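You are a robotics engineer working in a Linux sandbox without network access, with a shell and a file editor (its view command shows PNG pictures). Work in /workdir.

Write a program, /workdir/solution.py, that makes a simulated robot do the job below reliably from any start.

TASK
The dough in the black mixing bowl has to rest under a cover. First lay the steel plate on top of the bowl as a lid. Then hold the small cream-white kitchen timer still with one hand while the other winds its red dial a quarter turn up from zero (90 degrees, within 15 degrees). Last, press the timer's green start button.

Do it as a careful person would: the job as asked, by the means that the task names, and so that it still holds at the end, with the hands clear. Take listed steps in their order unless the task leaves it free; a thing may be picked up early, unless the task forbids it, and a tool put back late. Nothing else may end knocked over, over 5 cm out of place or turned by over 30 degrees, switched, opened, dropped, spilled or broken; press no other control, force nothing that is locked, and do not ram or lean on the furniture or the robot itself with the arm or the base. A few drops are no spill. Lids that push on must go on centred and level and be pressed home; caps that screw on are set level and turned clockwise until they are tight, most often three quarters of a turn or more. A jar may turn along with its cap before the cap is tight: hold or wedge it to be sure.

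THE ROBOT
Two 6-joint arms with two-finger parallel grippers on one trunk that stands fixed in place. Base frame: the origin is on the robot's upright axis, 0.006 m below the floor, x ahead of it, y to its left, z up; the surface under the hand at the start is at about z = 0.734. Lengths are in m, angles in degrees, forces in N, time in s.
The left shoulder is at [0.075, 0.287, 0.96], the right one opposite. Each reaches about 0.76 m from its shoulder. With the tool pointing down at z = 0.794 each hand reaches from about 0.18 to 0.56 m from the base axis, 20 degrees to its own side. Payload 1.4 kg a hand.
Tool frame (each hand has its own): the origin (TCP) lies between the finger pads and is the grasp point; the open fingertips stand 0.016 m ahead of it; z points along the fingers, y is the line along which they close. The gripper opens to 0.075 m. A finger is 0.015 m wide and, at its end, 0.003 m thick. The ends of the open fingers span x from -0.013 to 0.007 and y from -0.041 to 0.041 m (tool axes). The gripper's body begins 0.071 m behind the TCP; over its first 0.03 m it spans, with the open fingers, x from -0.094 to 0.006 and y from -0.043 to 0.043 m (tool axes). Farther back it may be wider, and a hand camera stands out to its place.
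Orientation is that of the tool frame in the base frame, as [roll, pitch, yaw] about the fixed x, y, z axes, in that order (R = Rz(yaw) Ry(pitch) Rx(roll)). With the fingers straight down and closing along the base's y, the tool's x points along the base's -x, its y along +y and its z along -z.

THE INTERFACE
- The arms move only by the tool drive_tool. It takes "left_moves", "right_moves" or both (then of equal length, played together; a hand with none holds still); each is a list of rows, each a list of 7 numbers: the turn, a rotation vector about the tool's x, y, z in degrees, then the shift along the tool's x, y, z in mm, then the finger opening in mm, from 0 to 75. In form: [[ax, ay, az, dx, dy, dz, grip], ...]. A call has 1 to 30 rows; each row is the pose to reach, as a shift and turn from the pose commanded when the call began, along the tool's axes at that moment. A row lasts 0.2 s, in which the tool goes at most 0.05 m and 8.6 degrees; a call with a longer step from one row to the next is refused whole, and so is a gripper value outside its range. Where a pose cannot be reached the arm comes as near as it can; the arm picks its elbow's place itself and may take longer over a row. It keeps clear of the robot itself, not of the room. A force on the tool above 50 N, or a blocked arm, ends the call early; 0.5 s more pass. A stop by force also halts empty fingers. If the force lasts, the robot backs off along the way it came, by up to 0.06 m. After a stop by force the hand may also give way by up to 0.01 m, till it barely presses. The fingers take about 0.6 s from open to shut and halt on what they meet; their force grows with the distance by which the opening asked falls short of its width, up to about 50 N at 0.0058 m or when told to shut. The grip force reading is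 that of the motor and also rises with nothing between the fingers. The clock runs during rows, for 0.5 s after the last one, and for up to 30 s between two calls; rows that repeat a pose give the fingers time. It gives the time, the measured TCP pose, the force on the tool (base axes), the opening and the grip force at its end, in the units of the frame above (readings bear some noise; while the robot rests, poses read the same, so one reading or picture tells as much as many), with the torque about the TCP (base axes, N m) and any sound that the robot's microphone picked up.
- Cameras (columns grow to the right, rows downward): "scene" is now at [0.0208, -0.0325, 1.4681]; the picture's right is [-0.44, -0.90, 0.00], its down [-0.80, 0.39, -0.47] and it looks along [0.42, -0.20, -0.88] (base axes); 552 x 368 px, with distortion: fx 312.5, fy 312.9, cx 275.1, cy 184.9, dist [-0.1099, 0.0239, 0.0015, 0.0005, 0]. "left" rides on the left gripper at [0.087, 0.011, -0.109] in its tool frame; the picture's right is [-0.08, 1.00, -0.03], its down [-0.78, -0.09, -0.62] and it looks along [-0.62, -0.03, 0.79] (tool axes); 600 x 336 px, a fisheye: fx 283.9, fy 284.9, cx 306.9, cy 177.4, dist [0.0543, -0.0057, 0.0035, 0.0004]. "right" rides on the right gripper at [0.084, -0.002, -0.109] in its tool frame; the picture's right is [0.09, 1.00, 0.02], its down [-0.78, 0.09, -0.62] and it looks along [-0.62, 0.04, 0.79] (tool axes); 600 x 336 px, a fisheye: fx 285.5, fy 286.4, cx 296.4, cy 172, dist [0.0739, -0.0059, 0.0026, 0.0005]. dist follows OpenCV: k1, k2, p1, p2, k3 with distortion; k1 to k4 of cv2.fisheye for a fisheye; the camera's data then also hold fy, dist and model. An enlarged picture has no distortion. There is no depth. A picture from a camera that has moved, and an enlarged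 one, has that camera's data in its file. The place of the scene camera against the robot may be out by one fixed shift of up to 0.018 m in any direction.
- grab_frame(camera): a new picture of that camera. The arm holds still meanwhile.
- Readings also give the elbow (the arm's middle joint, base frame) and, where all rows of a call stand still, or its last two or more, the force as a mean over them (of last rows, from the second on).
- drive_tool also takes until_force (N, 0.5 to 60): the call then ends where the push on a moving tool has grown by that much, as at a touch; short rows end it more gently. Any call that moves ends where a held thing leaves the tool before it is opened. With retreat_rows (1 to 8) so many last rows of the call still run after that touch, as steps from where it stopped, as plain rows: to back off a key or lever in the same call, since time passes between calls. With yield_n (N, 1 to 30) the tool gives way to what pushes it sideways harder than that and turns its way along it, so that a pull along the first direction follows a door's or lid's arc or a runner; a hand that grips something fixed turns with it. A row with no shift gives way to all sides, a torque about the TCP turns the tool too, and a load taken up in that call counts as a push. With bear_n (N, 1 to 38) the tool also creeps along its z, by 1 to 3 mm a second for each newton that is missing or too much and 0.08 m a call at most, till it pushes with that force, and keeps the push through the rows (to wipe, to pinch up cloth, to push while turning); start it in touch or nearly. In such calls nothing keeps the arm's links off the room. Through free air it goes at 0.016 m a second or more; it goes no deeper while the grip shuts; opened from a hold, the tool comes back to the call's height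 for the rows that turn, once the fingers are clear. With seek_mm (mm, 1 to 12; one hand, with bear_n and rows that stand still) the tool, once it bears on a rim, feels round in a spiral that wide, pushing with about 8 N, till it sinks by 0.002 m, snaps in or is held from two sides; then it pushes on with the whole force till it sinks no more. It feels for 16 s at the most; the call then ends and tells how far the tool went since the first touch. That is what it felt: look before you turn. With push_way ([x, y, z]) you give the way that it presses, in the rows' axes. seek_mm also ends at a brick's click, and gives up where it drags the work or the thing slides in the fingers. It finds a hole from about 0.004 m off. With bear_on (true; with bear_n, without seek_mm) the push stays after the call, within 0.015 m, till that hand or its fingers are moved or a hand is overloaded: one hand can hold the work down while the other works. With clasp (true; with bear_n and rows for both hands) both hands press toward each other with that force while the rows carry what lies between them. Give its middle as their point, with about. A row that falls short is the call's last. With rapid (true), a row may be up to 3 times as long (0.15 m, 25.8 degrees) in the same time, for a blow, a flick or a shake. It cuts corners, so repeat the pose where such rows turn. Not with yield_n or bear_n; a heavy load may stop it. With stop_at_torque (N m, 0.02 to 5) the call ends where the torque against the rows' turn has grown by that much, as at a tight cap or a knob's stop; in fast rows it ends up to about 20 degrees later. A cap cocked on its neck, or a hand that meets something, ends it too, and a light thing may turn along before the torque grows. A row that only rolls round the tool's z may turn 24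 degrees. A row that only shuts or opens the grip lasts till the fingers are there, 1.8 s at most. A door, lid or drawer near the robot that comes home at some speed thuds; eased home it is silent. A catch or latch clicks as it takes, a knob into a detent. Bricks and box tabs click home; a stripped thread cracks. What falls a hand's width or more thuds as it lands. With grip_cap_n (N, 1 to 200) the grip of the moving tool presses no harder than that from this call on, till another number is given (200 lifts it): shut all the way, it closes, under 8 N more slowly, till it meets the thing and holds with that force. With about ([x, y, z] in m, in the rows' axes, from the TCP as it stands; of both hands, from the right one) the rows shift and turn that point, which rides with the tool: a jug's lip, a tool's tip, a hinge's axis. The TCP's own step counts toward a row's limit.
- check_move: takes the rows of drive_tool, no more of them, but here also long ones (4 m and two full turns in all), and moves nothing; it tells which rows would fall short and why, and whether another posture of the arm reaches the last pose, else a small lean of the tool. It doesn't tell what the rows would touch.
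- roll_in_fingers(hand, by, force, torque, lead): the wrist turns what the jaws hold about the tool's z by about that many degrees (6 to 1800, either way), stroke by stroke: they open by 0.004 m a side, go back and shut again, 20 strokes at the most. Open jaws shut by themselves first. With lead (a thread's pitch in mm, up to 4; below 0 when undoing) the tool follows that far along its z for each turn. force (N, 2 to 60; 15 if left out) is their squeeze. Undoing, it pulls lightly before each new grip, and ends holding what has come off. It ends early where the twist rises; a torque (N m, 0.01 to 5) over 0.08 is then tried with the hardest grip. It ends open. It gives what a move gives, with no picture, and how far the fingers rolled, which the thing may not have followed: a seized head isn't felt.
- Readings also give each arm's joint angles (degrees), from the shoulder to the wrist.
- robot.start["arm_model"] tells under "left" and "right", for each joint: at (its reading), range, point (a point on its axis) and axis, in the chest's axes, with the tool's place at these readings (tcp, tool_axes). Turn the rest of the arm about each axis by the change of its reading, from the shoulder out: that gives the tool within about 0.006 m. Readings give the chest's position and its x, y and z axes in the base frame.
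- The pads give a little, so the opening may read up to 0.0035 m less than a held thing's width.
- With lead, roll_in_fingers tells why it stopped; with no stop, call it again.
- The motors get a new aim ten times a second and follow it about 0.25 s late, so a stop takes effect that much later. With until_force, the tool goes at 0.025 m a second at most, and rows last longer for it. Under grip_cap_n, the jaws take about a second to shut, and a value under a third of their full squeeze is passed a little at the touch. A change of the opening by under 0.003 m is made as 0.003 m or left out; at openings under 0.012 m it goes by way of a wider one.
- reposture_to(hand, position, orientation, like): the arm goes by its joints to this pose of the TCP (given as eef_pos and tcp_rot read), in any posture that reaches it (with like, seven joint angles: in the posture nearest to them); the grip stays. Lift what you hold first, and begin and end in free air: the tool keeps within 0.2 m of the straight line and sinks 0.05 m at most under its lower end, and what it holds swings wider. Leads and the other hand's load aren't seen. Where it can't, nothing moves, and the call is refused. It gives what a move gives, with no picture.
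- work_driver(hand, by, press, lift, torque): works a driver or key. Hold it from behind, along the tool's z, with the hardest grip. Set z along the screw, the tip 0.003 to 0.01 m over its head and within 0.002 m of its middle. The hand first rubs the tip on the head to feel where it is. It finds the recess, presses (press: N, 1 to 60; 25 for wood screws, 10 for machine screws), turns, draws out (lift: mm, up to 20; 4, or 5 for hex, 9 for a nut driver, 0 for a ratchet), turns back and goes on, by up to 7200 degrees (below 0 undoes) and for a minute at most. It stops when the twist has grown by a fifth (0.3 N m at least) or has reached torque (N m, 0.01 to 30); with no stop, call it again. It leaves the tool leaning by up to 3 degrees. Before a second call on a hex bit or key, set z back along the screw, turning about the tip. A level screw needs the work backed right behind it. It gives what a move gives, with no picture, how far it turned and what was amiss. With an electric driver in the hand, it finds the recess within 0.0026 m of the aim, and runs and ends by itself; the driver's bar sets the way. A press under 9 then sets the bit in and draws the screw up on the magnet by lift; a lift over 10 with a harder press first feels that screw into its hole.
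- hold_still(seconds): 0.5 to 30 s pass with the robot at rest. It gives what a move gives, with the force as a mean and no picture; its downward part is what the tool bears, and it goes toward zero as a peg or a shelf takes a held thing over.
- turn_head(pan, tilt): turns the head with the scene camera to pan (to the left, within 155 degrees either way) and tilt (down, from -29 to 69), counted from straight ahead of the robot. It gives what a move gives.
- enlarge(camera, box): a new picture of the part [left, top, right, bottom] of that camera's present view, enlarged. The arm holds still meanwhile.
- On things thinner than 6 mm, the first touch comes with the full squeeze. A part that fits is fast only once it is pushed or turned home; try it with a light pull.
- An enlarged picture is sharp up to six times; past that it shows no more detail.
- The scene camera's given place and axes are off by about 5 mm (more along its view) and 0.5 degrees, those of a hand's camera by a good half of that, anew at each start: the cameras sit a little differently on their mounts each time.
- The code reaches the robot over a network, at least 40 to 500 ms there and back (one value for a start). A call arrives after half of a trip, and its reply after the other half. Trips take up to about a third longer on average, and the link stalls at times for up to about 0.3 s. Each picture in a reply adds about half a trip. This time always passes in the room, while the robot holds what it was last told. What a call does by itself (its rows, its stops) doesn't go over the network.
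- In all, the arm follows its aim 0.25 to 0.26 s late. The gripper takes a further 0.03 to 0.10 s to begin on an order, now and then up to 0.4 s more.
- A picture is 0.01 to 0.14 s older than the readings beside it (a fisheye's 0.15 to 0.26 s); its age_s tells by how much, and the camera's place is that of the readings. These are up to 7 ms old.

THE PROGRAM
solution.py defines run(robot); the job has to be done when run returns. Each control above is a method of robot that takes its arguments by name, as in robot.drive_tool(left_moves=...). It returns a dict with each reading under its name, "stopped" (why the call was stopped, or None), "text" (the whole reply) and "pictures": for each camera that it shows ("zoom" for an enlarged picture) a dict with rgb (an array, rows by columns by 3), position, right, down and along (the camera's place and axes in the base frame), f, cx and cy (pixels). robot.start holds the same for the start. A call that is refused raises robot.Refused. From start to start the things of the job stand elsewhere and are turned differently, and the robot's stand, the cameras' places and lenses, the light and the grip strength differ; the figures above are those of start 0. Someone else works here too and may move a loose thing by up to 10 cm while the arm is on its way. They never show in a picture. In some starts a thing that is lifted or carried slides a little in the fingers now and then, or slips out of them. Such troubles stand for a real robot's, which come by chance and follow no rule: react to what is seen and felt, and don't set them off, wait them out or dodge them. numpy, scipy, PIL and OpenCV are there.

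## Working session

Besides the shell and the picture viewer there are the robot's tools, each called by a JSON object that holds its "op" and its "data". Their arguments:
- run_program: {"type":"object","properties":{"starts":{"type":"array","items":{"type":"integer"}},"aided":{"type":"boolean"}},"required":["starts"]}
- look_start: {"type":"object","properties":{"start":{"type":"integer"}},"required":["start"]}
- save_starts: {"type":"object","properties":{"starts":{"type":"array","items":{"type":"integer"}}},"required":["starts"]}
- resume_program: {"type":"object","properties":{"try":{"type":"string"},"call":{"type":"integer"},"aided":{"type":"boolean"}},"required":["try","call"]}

Start 0 reads:
time_s: 0.0
left_eef_pos: [0.253, 0.1028, 1.0144]
left_tcp_rot: [-179.6, 0.3, -180.0]
left_wrist_force: [-0.4, -0.1, 0.4]
left_ft_torque: [0.0, 0.03, -0.03]
left_gripper_width: 0.0749
left_grasp_force: 0.1
left_joint angles: [39.7, 8.0, 0.0, 88.2, 83.3, 89.8, 39.7]
left_elbow: [0.1027, 0.264, 1.2207]
right_eef_pos: [0.2468, -0.4803, 1.0012]
right_tcp_rot: [-179.4, -0.1, 179.9]
right_wrist_force: [1.0, 0.2, 0.5]
right_ft_torque: [-0.01, -0.01, 0.04]
right_gripper_width: 0.0749
right_grasp_force: 0.0
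right_joint angles: [-37.7, 4.3, 0.0, 95.3, 80.1, 90.6, -37.6]
right_elbow: [0.0921, -0.324, 1.223]
chest position: [0.0001, -0.0001, 0.96]
chest axes: [[1.0, 0.0003, 0.0], [-0.0003, 1.0, 0.0], [0.0, 0.0, 1.0]]
head pan, tilt: [-25.9, 62.1]
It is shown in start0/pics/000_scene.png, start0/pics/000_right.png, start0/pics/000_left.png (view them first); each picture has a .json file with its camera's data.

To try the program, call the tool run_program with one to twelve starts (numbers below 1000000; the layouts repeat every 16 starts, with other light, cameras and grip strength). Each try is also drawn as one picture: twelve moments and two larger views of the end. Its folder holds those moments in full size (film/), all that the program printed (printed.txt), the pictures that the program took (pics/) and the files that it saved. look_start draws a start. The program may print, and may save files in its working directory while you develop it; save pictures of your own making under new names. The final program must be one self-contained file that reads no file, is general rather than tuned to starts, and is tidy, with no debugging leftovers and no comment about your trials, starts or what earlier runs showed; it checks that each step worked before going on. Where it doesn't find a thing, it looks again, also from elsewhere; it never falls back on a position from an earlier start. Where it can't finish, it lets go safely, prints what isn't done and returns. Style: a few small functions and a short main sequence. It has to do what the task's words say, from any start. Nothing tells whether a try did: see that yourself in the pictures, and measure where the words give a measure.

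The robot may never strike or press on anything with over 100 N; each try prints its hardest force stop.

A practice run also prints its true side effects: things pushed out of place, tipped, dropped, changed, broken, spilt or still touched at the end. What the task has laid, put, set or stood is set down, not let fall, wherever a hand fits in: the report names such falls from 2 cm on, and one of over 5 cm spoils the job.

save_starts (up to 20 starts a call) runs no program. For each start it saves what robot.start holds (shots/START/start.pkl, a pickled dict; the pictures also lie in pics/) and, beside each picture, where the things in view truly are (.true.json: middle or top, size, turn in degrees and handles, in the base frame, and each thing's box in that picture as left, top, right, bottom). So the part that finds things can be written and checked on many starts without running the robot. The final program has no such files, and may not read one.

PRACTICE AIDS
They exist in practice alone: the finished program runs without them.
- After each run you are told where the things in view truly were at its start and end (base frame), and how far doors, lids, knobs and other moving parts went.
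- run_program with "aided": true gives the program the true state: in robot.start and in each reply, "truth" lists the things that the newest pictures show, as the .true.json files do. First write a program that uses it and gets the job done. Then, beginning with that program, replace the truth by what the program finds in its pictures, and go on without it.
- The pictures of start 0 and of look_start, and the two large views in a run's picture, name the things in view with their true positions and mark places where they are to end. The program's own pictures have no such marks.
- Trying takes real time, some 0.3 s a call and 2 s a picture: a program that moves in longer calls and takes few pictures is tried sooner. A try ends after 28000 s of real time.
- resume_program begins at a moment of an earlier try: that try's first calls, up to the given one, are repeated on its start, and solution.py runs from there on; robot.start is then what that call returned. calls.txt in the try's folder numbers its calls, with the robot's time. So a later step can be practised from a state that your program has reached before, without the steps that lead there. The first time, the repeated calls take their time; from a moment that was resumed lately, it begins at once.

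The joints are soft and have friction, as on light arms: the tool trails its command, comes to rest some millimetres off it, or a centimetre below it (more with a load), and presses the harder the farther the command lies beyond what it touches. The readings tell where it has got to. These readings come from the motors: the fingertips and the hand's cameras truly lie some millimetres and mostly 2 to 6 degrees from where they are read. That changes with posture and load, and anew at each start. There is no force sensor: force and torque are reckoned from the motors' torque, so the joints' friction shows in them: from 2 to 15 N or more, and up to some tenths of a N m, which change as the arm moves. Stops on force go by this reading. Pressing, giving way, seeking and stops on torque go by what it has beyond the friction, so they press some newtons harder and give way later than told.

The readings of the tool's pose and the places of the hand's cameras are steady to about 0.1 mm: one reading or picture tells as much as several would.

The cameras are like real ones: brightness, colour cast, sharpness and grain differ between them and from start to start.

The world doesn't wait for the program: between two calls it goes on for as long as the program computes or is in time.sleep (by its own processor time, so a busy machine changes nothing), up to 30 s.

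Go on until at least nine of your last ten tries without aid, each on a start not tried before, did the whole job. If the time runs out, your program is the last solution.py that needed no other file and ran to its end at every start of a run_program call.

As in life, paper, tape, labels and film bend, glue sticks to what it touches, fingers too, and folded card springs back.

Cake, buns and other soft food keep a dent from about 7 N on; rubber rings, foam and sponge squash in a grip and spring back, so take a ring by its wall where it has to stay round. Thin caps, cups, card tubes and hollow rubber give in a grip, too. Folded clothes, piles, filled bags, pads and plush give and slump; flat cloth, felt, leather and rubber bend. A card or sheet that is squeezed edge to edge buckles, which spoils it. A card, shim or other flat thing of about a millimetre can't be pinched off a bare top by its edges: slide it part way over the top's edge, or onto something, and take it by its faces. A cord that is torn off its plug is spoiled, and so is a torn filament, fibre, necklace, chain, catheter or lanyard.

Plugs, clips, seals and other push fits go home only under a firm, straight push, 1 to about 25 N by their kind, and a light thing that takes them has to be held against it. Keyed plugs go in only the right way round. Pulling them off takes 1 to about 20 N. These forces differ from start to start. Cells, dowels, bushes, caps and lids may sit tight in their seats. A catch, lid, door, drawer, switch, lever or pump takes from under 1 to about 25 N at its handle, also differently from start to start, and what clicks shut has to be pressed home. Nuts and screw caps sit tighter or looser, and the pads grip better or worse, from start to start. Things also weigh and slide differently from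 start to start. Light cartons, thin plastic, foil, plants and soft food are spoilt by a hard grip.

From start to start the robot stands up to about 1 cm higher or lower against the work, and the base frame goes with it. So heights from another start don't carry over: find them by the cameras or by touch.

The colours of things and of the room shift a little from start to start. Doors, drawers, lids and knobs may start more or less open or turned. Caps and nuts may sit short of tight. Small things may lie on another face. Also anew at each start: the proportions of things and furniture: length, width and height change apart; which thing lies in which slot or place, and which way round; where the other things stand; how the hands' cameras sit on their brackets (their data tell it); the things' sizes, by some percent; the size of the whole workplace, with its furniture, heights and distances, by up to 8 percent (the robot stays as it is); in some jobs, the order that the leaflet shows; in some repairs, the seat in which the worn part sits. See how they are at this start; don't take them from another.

```bash
cd /workdir && ls -laR . | head -50 && cat start0/pics/*.json && nproc && free -g && python3 -c "import cv2, scipy, numpy; print(cv2.__version__, scipy.__version__, numpy.__version__)"; pip list 2>/dev/null | head -80
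```

```text
.:
total 16
drwxr-xr-x  4 agent agent 4096 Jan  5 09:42 .
drwxr-xr-x 22 root  root  4096 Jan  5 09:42 ..
drwxr-xr-x  2 agent agent 4096 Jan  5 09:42 pics
drwxr-xr-x  3 agent agent 4096 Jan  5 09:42 start0

./pics:
total 8
drwxr-xr-x 2 agent agent 4096 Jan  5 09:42 .
drwxr-xr-x 4 agent agent 4096 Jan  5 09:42 ..

./start0:
total 12
drwxr-xr-x 3 agent agent 4096 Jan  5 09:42 .
drwxr-xr-x 4 agent agent 4096 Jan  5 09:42 ..
drwxr-xr-x 2 agent agent 4096 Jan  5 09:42 pics

./start0/pics:
total 928
drwxr-xr-x 2 agent agent   4096 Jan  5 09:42 .
drwxr-xr-x 3 agent agent   4096 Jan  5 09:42 ..
-rw-r--r-- 1 agent agent    272 Jan  1  1970 000_left.json
-rw-r--r-- 1 agent agent 310559 Jan  1  1970 000_left.png
-rw-r--r-- 1 agent agent    276 Jan  1  1970 000_right.json
-rw-r--r-- 1 agent agent 288277 Jan  1  1970 000_right.png
-rw-r--r-- 1 agent agent    277 Jan  1  1970 000_scene.json
-rw-r--r-- 1 agent agent 325461 Jan  1  1970 000_scene.png
{"position": [0.1647, 0.1148, 1.1222], "right": [0.0847, 0.996, 0.0265], "down": [0.7786, -0.0828, 0.622], "along": [0.6218, -0.0321, -0.7826], "f": 283.9, "cx": 306.9, "cy": 177.4, "fy": 284.9, "dist": [0.0543, -0.0057, 0.0035, 0.0004], "model": "fisheye", "age_s": 0.23}{"position": [0.1624, -0.4812, 1.1097], "right": [-0.0911, 0.9953, -0.0314], "down": [0.7838, 0.0912, 0.6143], "along": [0.6143, 0.0314, -0.7884], "f": 285.5, "cx": 296.4, "cy": 172.0, "fy": 286.4, "dist": [0.0739, -0.0059, 0.0026, 0.0005], "model": "fisheye", "age_s": 0.242}{"position": [0.0208, -0.0325, 1.4681], "right": [-0.4365, -0.8997, 0.0], "down": [-0.795, 0.3858, -0.4681], "along": [0.4211, -0.2043, -0.8837], "f": 312.5, "cx": 275.1, "cy": 184.9, "fy": 312.9, "dist": [-0.1099, 0.0239, 0.0015, 0.0005, 0], "model": "radial", "age_s": 0.042}2
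               total        used        free      shared  buff/cache   available
Mem:               3           0           3           0           0           3
Swap:              0           0           0
4.12.0 1.16.1 2.3.5
```

View /workdir/start0/pics/000_scene.png

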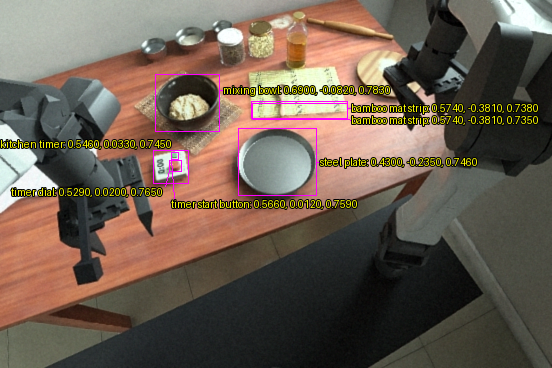

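View /workdir/start0/pics/000_right.png

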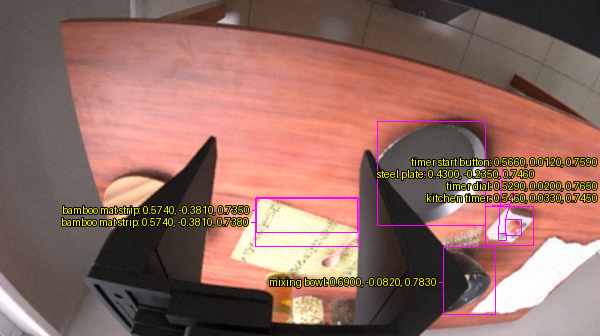

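View /workdir/start0/pics/000_left.png

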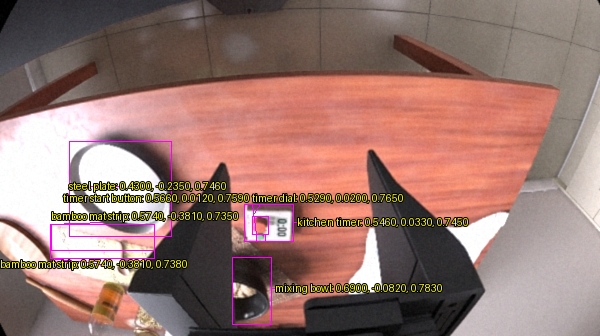

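{"op": "save_starts", "data": {"starts": [0,1,2,3,4,5,6,7,8,9,10,11,12,13,14,15]}}

```text
shots/0: start.pkl, pics/000_scene.true.json, pics/000_right.true.json, pics/000_left.true.json
shots/1: start.pkl, pics/000_scene.true.json, pics/000_right.true.json, pics/000_left.true.json
shots/2: start.pkl, pics/000_scene.true.json, pics/000_right.true.json, pics/000_left.true.json
shots/3: start.pkl, pics/000_scene.true.json, pics/000_right.true.json, pics/000_left.true.json
shots/4: start.pkl, pics/000_scene.true.json, pics/000_right.true.json, pics/000_left.true.json
shots/5: start.pkl, pics/000_scene.true.json, pics/000_right.true.json, pics/000_left.true.json
shots/6: start.pkl, pics/000_scene.true.json, pics/000_right.true.json, pics/000_left.true.json
shots/7: start.pkl, pics/000_scene.true.json, pics/000_right.true.json, pics/000_left.true.json
shots/8: start.pkl, pics/000_scene.true.json, pics/000_right.true.json, pics/000_left.true.json
shots/9: start.pkl, pics/000_scene.true.json, pics/000_right.true.json, pics/000_left.true.json
shots/10: start.pkl, pics/000_scene.true.json, pics/000_right.true.json, pics/000_left.true.json
shots/11: start.pkl, pics/000_scene.true.json, pics/000_right.true.json, pics/000_left.true.json
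shots/12: start.pkl, pics/000_scene.true.json, pics/000_right.true.json, pics/000_left.true.json
shots/13: start.pkl, pics/000_scene.true.json, pics/000_right.true.json, pics/000_left.true.json
shots/14: start.pkl, pics/000_scene.true.json, pics/000_right.true.json, pics/000_left.true.json
shots/15: start.pkl, pics/000_scene.true.json, pics/000_right.true.json, pics/000_left.true.json
```

```bash
cd /workdir && python3 -c "
import pickle,numpy as np,cv2
for part in range(2):
    ims=[]
    for i in range(part*8,part*8+8):
        s=pickle.load(open(f'shots/{i}/start.pkl','rb'))
        im=np.array(s['pictures']['scene']['rgb'])[:,:,::-1].copy()
        cv2.putText(im,str(i),(5,360),0,0.8,(0,255,255),2)
        ims.append(im)
    ims.append(np.zeros_like(ims[0]))
    cv2.imwrite(f'pics/m{part}.png',np.vstack([np.hstack(ims[j*3:j*3+3]) for j in range(3)]))
"
```

```text
(no output)
```

View /workdir/pics/m0.png

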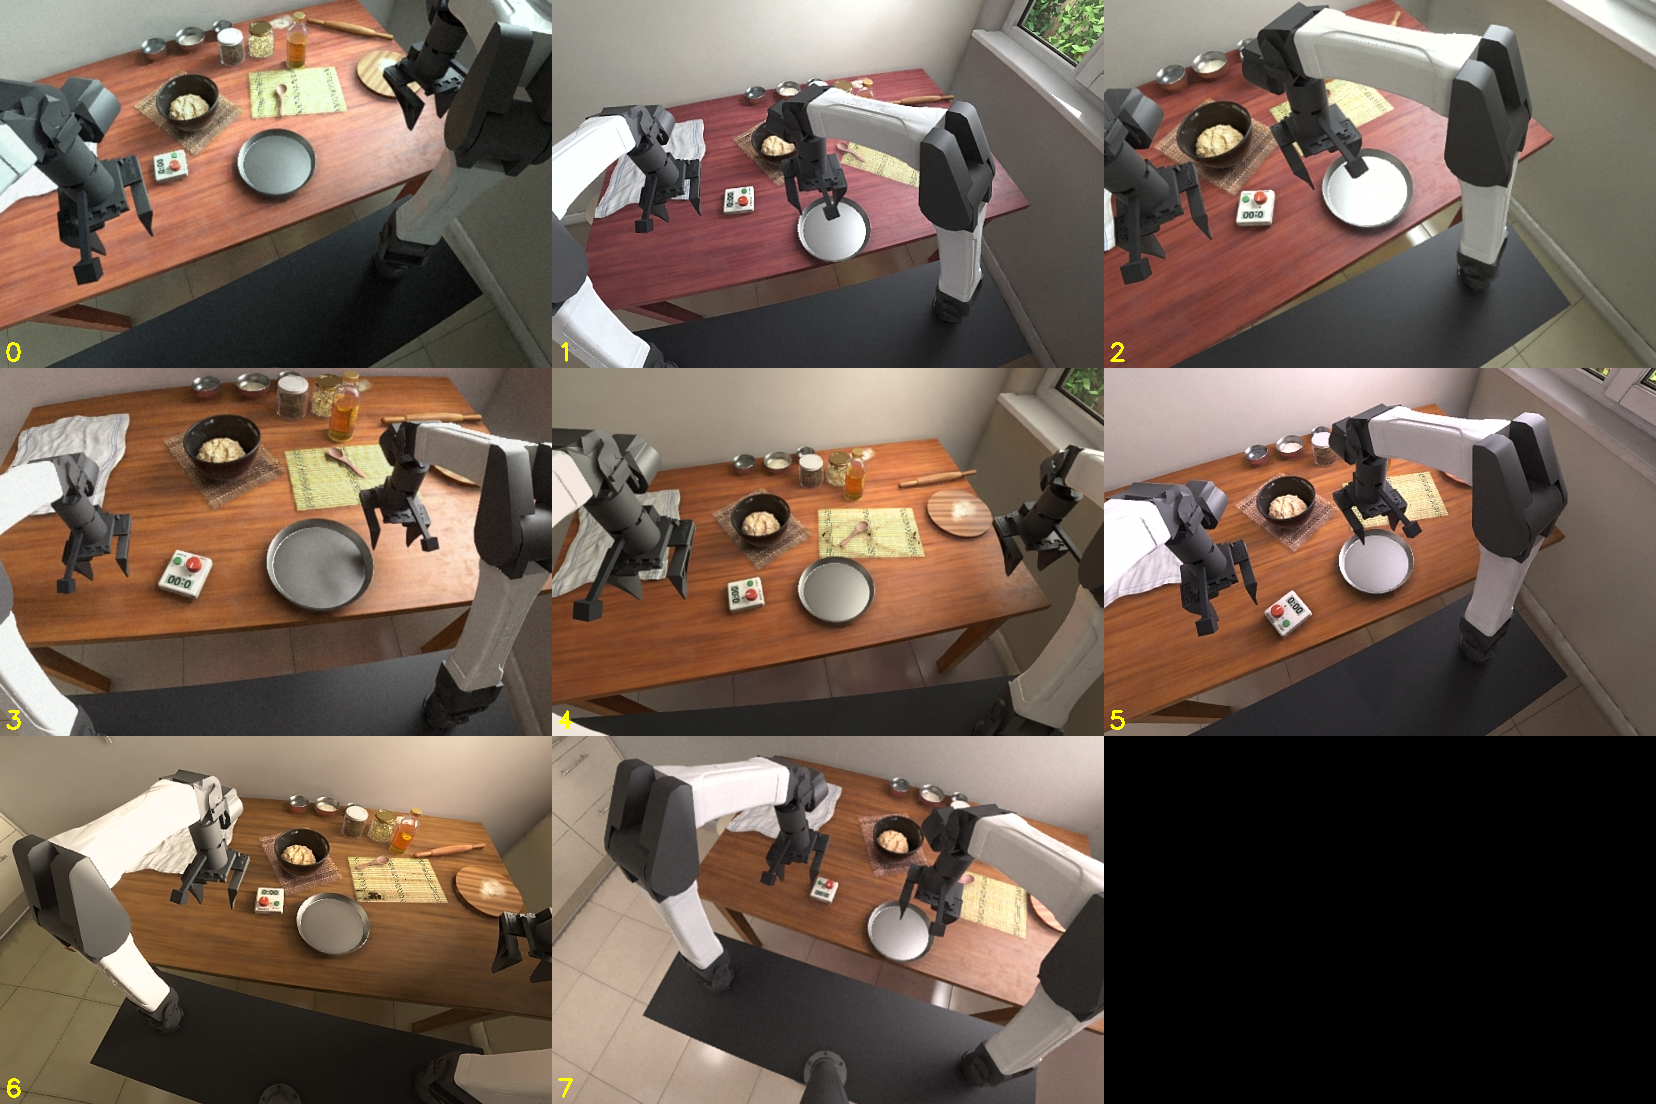

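View /workdir/pics/m1.png

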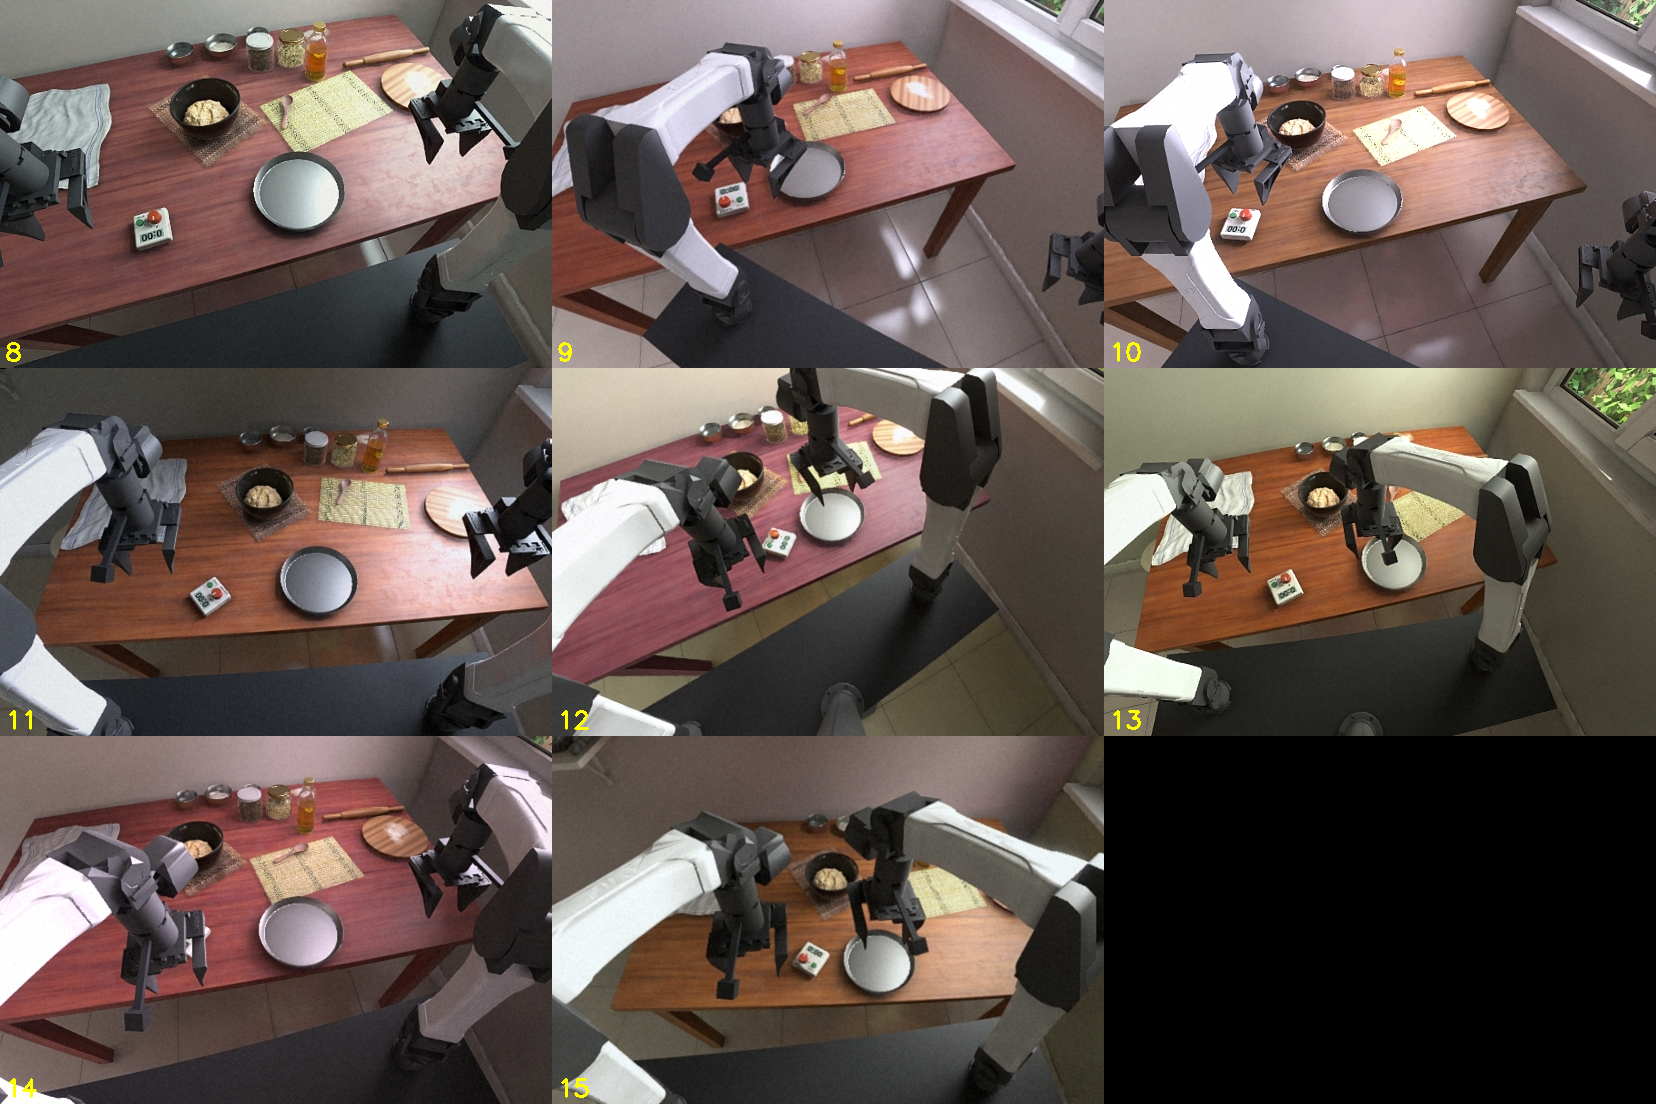

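```bash
cd /workdir && python3 -c "
import json,pickle
for i in range(16):
    s=pickle.load(open(f'shots/{i}/start.pkl','rb'))
    t=json.load(open(f'shots/{i}/pics/000_scene.true.json'))['things']
    print(i,s['left_eef_pos'],s['right_eef_pos'],s['head pan, tilt'], s['left_tcp_rot'])
    for x in t:
        if 'size' in x: print('   ',x['name'],x['centre'],x['size'],x['yaw'],x['tilt'],x['foot_top_z'])
        elif 'timer' in x['name']: print('   ',x['name'],x['centre'],x['now'],x['shut_open'])
        else: print('   ',x['name'])
"
```

```text
0 [0.253, 0.1028, 1.0144] [0.2468, -0.4803, 1.0012] [-25.9, 62.1] [-179.6, 0.3, -180.0]
    steel plate [0.43, -0.235, 0.746] [0.211, 0.208, 0.022] -153.0 0 [0.734, 0.757]
    mixing bowl [0.69, -0.082, 0.783] [0.175, 0.175, 0.088] -95.0 0 [0.739, 0.827]
    kitchen timer [0.546, 0.033, 0.745] [0.081, 0.086, 0.022] -10.0 0 [0.734, 0.756]
    timer dial [0.529, 0.02, 0.765] 0.0 [0.0, 180.0]
    timer start button [0.566, 0.012, 0.759] -0.0 [0.0, 0.002]
    bamboo mat strip
    bamboo mat strip
1 [0.3783, 0.2304, 0.9446] [0.3263, -0.0712, 0.9455] [-14.0, 54.0] [179.6, 0.0, 180.0]
    steel plate [0.358, -0.128, 0.741] [0.213, 0.21, 0.023] -82.0 0 [0.73, 0.753]
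    mixing bowl [0.69, -0.018, 0.779] [0.177, 0.177, 0.089] -90.0 0 [0.734, 0.823]
    kitchen timer [0.522, 0.144, 0.74] [0.089, 0.094, 0.02] -6.0 0 [0.73, 0.75]
    timer dial [0.505, 0.128, 0.758] 0.0 [0.0, 180.0]
    timer start button [0.545, 0.122, 0.752] -0.0 [0.0, 0.002]
    bamboo mat strip
    bamboo mat strip
    onion dough
    bamboo mat strip
    bamboo mat strip
    small wooden spoon [0.629, -0.265, 0.739] [0.128, 0.035, 0.011] 33.0 4 [0.731, 0.747]
    bamboo mat strip
    bamboo mat strip
    bamboo mat strip
2 [0.3021, 0.1431, 0.9937] [0.3134, -0.1168, 0.9939] [-27.1, 60.3] [179.8, 0.4, 179.9]
    steel plate [0.366, -0.223, 0.784] [0.225, 0.222, 0.024] -97.0 0 [0.772, 0.796]
    mixing bowl [0.652, 0.068, 0.824] [0.187, 0.187, 0.094] -85.0 0 [0.777, 0.871]
    kitchen timer [0.438, 0.047, 0.784] [0.082, 0.087, 0.024] 65.0 0 [0.772, 0.796]
    timer dial [0.447, 0.027, 0.805] 0.0 [0.0, 180.0]
    timer start button [0.464, 0.061, 0.799] -0.0 [0.0, 0.002]
    bamboo mat strip
    bamboo mat strip
    bamboo mat strip
    onion dough
    bamboo mat strip
    bamboo mat strip
    bamboo mat strip
    bamboo mat strip
    bamboo mat strip
3 [0.3964, 0.2992, 0.8851] [0.3971, -0.2996, 0.8842] [-7.7, 58.3] [179.7, -0.1, 179.5]
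    steel plate [0.4, -0.149, 0.827] [0.235, 0.231, 0.025] 71.0 0 [0.815, 0.84]
    mixing bowl [0.746, 0.045, 0.869] [0.195, 0.195, 0.098] -91.0 0 [0.82, 0.918]
    kitchen timer [0.41, 0.148, 0.826] [0.091, 0.097, 0.022] 66.0 0 [0.815, 0.837]
    timer dial [0.42, 0.126, 0.845] 0.0 [0.0, 180.0]
    timer start button [0.438, 0.164, 0.839] -0.0 [0.0, 0.002]
    bamboo mat strip
    bamboo mat strip
    bamboo mat strip
    bamboo mat strip
    bamboo mat strip
    bamboo mat [0.675, -0.293, 0.816] [0.337, 0.05, 0.003] -90.0 0 [0.815, 0.817]
    small wooden spoon [0.709, -0.287, 0.826] [0.14, 0.038, 0.013] 32.0 0 [0.82, 0.833]
    bamboo mat strip
    bamboo mat strip
    bamboo mat strip
    bamboo mat strip
4 [0.3152, 0.2381, 1.0163] [0.3636, -0.4738, 0.9193] [-5.7, 53.3] [179.7, 0.0, -179.9]
    steel plate [0.467, -0.085, 0.719] [0.204, 0.201, 0.022] -65.0 0 [0.709, 0.73]
    mixing bowl [0.69, 0.111, 0.755] [0.169, 0.169, 0.085] -84.0 0 [0.713, 0.798]
    kitchen timer [0.473, 0.16, 0.718] [0.085, 0.09, 0.02] 9.0 0 [0.709, 0.728]
    timer dial [0.461, 0.141, 0.736] 0.0 [0.0, 180.0]
    timer start button [0.499, 0.145, 0.731] -0.0 [0.0, 0.002]
    round rolling board [0.712, -0.522, 0.719] [0.213, 0.213, 0.02] -92.0 0 [0.709, 0.729]
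    bamboo mat strip
    bamboo mat strip
    bamboo mat strip
5 [0.3215, 0.0974, 0.9485] [0.3542, -0.2256, 0.9474] [-26.1, 57.0] [179.9, 0.5, -180.0]
    steel plate [0.395, -0.244, 0.743] [0.214, 0.211, 0.023] 100.0 0 [0.732, 0.755]
    mixing bowl [0.676, -0.08, 0.781] [0.178, 0.178, 0.089] -94.0 0 [0.736, 0.826]
    kitchen timer [0.358, 0.037, 0.742] [0.089, 0.094, 0.021] -164.0 0 [0.732, 0.753]
    timer dial [0.368, 0.058, 0.761] 0.0 [0.0, 180.0]
    timer start button [0.329, 0.048, 0.756] -0.0 [0.0, 0.002]
    bamboo mat strip
    bamboo mat strip
    bamboo mat strip
    small wooden spoon [0.588, -0.354, 0.742] [0.132, 0.036, 0.011] -58.0 0 [0.737, 0.748]
    bamboo mat strip
    onion dough
    bamboo mat strip
    bamboo mat strip
    bamboo mat strip
    bamboo mat strip
    bamboo mat [0.719, -0.073, 0.733] [0.181, 0.28, 0.002] -94.0 0 [0.732, 0.734]
6 [0.3143, 0.2402, 1.0118] [0.2913, -0.4182, 1.0094] [13.9, 56.9] [179.8, 0.2, 180.0]
    steel plate [0.456, -0.049, 0.801] [0.23, 0.227, 0.025] 105.0 0 [0.788, 0.813]
    mixing bowl [0.688, 0.102, 0.841] [0.191, 0.191, 0.096] -85.0 0 [0.793, 0.889]
    kitchen timer [0.494, 0.169, 0.799] [0.092, 0.097, 0.022] -80.0 0 [0.788, 0.81]
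    timer dial [0.473, 0.182, 0.819] 0.0 [0.0, 180.0]
    timer start button [0.479, 0.14, 0.813] -0.0 [0.0, 0.002]
    bamboo mat strip
    bamboo mat strip
    bamboo mat strip
    bamboo mat strip
    onion dough
7 [0.3362, 0.2038, 0.9262] [0.3195, -0.0949, 0.9273] [18.4, 65.9] [-179.4, -0.2, 179.8]
    steel plate [0.383, -0.102, 0.726] [0.205, 0.202, 0.022] -107.0 0 [0.715, 0.737]
    mixing bowl [0.694, -0.011, 0.763] [0.17, 0.17, 0.085] -92.0 0 [0.72, 0.805]
    kitchen timer [0.447, 0.17, 0.726] [0.074, 0.078, 0.021] 89.0 0 [0.715, 0.737]
    timer dial [0.462, 0.157, 0.744] 0.0 [0.0, 180.0]
    timer start button [0.463, 0.191, 0.739] -0.0 [0.0, 0.002]
    bamboo mat strip
    bamboo mat strip
    bamboo mat strip
    small wooden spoon [0.624, -0.254, 0.725] [0.134, 0.036, 0.011] -52.0 0 [0.72, 0.731]
    bamboo mat strip
    onion dough
    bamboo mat strip
    bamboo mat strip
8 [0.3146, 0.274, 1.0165] [0.2925, -0.4156, 0.9933] [-15.6, 57.8] [179.9, -0.6, 180.0]
    steel plate [0.409, -0.154, 0.786] [0.227, 0.224, 0.024] 143.0 0 [0.774, 0.798]
    mixing bowl [0.697, 0.027, 0.826] [0.188, 0.188, 0.095] -90.0 0 [0.779, 0.874]
    kitchen timer [0.4, 0.209, 0.786] [0.081, 0.086, 0.024] 94.0 0 [0.774, 0.799]
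    timer dial [0.418, 0.196, 0.808] 0.0 [0.0, 180.0]
    timer start button [0.416, 0.233, 0.801] -0.0 [0.0, 0.002]
    bamboo mat strip
    bamboo mat strip
    bamboo mat strip
    bamboo mat strip
    bamboo mat strip
    bamboo mat [0.671, -0.322, 0.775] [0.349, 0.052, 0.002] -76.0 0 [0.774, 0.777]
9 [0.2689, 0.3542, 1.0071] [0.3972, -0.3017, 0.8843] [27.9, 52.6] [179.7, -0.1, 179.5]
    steel plate [0.494, 0.4, 0.797] [0.228, 0.225, 0.024] -85.0 0 [0.785, 0.809]
    mixing bowl [0.559, 0.72, 0.837] [0.189, 0.189, 0.095] -44.0 0 [0.79, 0.885]
    kitchen timer [0.296, 0.536, 0.796] [0.089, 0.094, 0.023] -43.0 0 [0.785, 0.808]
    timer dial [0.272, 0.533, 0.816] 0.0 [0.0, 180.0]
    timer start button [0.301, 0.505, 0.81] -0.0 [0.0, 0.002]
10 [0.2896, 0.4328, 1.0063] [0.3985, -0.3022, 0.8848] [23.6, 50.0] [179.5, 0.0, -179.7]
    steel plate [0.515, 0.282, 0.797] [0.226, 0.222, 0.024] -37.0 0 [0.785, 0.809]
    mixing bowl [0.677, 0.593, 0.837] [0.187, 0.187, 0.094] -50.0 0 [0.79, 0.884]
    kitchen timer [0.304, 0.548, 0.797] [0.084, 0.089, 0.024] 110.0 0 [0.785, 0.809]
    timer dial [0.325, 0.54, 0.818] 0.0 [0.0, 180.0]
    timer start button [0.313, 0.577, 0.812] -0.0 [0.0, 0.002]
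11 [0.3275, 0.2196, 0.9979] [0.2852, -0.4292, 0.9778] [-3.7, 57.7] [-179.4, 0.2, 180.0]
    steel plate [0.422, -0.125, 0.738] [0.209, 0.205, 0.022] -72.0 0 [0.727, 0.75]
    mixing bowl [0.705, 0.008, 0.775] [0.173, 0.173, 0.087] -90.0 0 [0.732, 0.819]
    kitchen timer [0.392, 0.17, 0.737] [0.079, 0.084, 0.02] 36.0 0 [0.727, 0.747]
    timer dial [0.391, 0.148, 0.754] 0.0 [0.0, 180.0]
    timer start button [0.42, 0.169, 0.749] -0.0 [0.0, 0.002]
    bamboo mat strip
    bamboo mat strip
12 [0.2697, 0.0478, 0.9645] [0.3288, -0.2163, 0.998] [-32.1, 64.9] [180.0, 0.5, 179.8]
    steel plate [0.435, -0.256, 0.76] [0.214, 0.211, 0.023] -158.0 0 [0.748, 0.771]
    mixing bowl [0.703, -0.048, 0.798] [0.177, 0.177, 0.089] -96.0 0 [0.753, 0.842]
    kitchen timer [0.432, -0.058, 0.76] [0.08, 0.085, 0.023] 131.0 0 [0.748, 0.771]
    timer dial [0.453, -0.058, 0.78] 0.0 [0.0, 180.0]
    timer start button [0.43, -0.029, 0.774] -0.0 [0.0, 0.002]
    bamboo mat strip
    bamboo mat strip
    bamboo mat strip
    bamboo mat strip
    small wooden spoon [0.681, -0.254, 0.759] [0.14, 0.038, 0.011] -16.0 0 [0.753, 0.764]
13 [0.3102, 0.2434, 0.9591] [0.3247, -0.0804, 0.9363] [-8.5, 60.0] [179.7, -0.4, -179.9]
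    steel plate [0.4, -0.172, 0.734] [0.208, 0.204, 0.022] 136.0 0 [0.723, 0.745]
    mixing bowl [0.667, 0.028, 0.771] [0.172, 0.172, 0.086] -85.0 0 [0.728, 0.814]
    kitchen timer [0.355, 0.177, 0.734] [0.085, 0.09, 0.022] 113.0 0 [0.723, 0.745]
    timer dial [0.377, 0.17, 0.753] 0.0 [0.0, 180.0]
    timer start button [0.363, 0.206, 0.748] -0.0 [0.0, 0.002]
    onion dough
    bamboo mat strip
    bamboo mat strip
    bamboo mat strip
    bamboo mat strip
    small wooden spoon [0.669, -0.221, 0.731] [0.141, 0.038, 0.011] -21.0 2 [0.722, 0.74]
    bamboo mat strip
    bamboo mat [0.602, -0.344, 0.724] [0.282, 0.042, 0.002] -66.0 0 [0.723, 0.725]
    bamboo mat strip
    bamboo mat strip
    bamboo mat strip
14 [0.2516, 0.104, 1.03] [0.2748, -0.4453, 1.0269] [-14.7, 53.6] [-179.7, -0.1, 179.8]
    steel plate [0.428, -0.187, 0.818] [0.231, 0.227, 0.025] 106.0 0 [0.806, 0.831]
    mixing bowl [0.789, 0.064, 0.859] [0.191, 0.191, 0.096] -94.0 0 [0.811, 0.907]
    kitchen timer [0.488, 0.122, 0.817] [0.093, 0.098, 0.022] 48.0 0 [0.806, 0.828]
    timer dial [0.491, 0.098, 0.836] 0.0 [0.0, 180.0]
    timer start button [0.52, 0.128, 0.831] -0.0 [0.0, 0.002]
    bamboo mat strip
    bamboo mat strip
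    bamboo mat strip
15 [0.2558, 0.0992, 1.006] [0.3058, -0.131, 0.9873] [-6.6, 56.4] [-180.0, 0.5, 179.9]
    steel plate [0.397, -0.173, 0.714] [0.202, 0.199, 0.022] 175.0 0 [0.703, 0.725]
    mixing bowl [0.691, -0.07, 0.75] [0.168, 0.168, 0.084] -95.0 0 [0.708, 0.792]
    kitchen timer [0.426, 0.021, 0.713] [0.077, 0.082, 0.02] -128.0 0 [0.703, 0.724]
    timer dial [0.422, 0.041, 0.731] 0.0 [0.0, 180.0]
    timer start button [0.4, 0.014, 0.726] -0.0 [0.0, 0.002]
    small wooden spoon [0.606, -0.267, 0.711] [0.119, 0.032, 0.01] -32.0 3 [0.703, 0.72]
```

{"op": "save_starts", "data": {"starts": [16,17,25,26,41,42,30,46,19,35]}}

```text
shots/16: start.pkl, pics/000_scene.true.json, pics/000_right.true.json, pics/000_left.true.json
shots/17: start.pkl, pics/000_scene.true.json, pics/000_right.true.json, pics/000_left.true.json
shots/25: start.pkl, pics/000_scene.true.json, pics/000_right.true.json, pics/000_left.true.json
shots/26: start.pkl, pics/000_scene.true.json, pics/000_right.true.json, pics/000_left.true.json
shots/41: start.pkl, pics/000_scene.true.json, pics/000_right.true.json, pics/000_left.true.json
shots/42: start.pkl, pics/000_scene.true.json, pics/000_right.true.json, pics/000_left.true.json
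shots/30: start.pkl, pics/000_scene.true.json, pics/000_right.true.json, pics/000_left.true.json
shots/46: start.pkl, pics/000_scene.true.json, pics/000_right.true.json, pics/000_left.true.json
shots/19: start.pkl, pics/000_scene.true.json, pics/000_right.true.json, pics/000_left.true.json
shots/35: start.pkl, pics/000_scene.true.json, pics/000_right.true.json, pics/000_left.true.json
```

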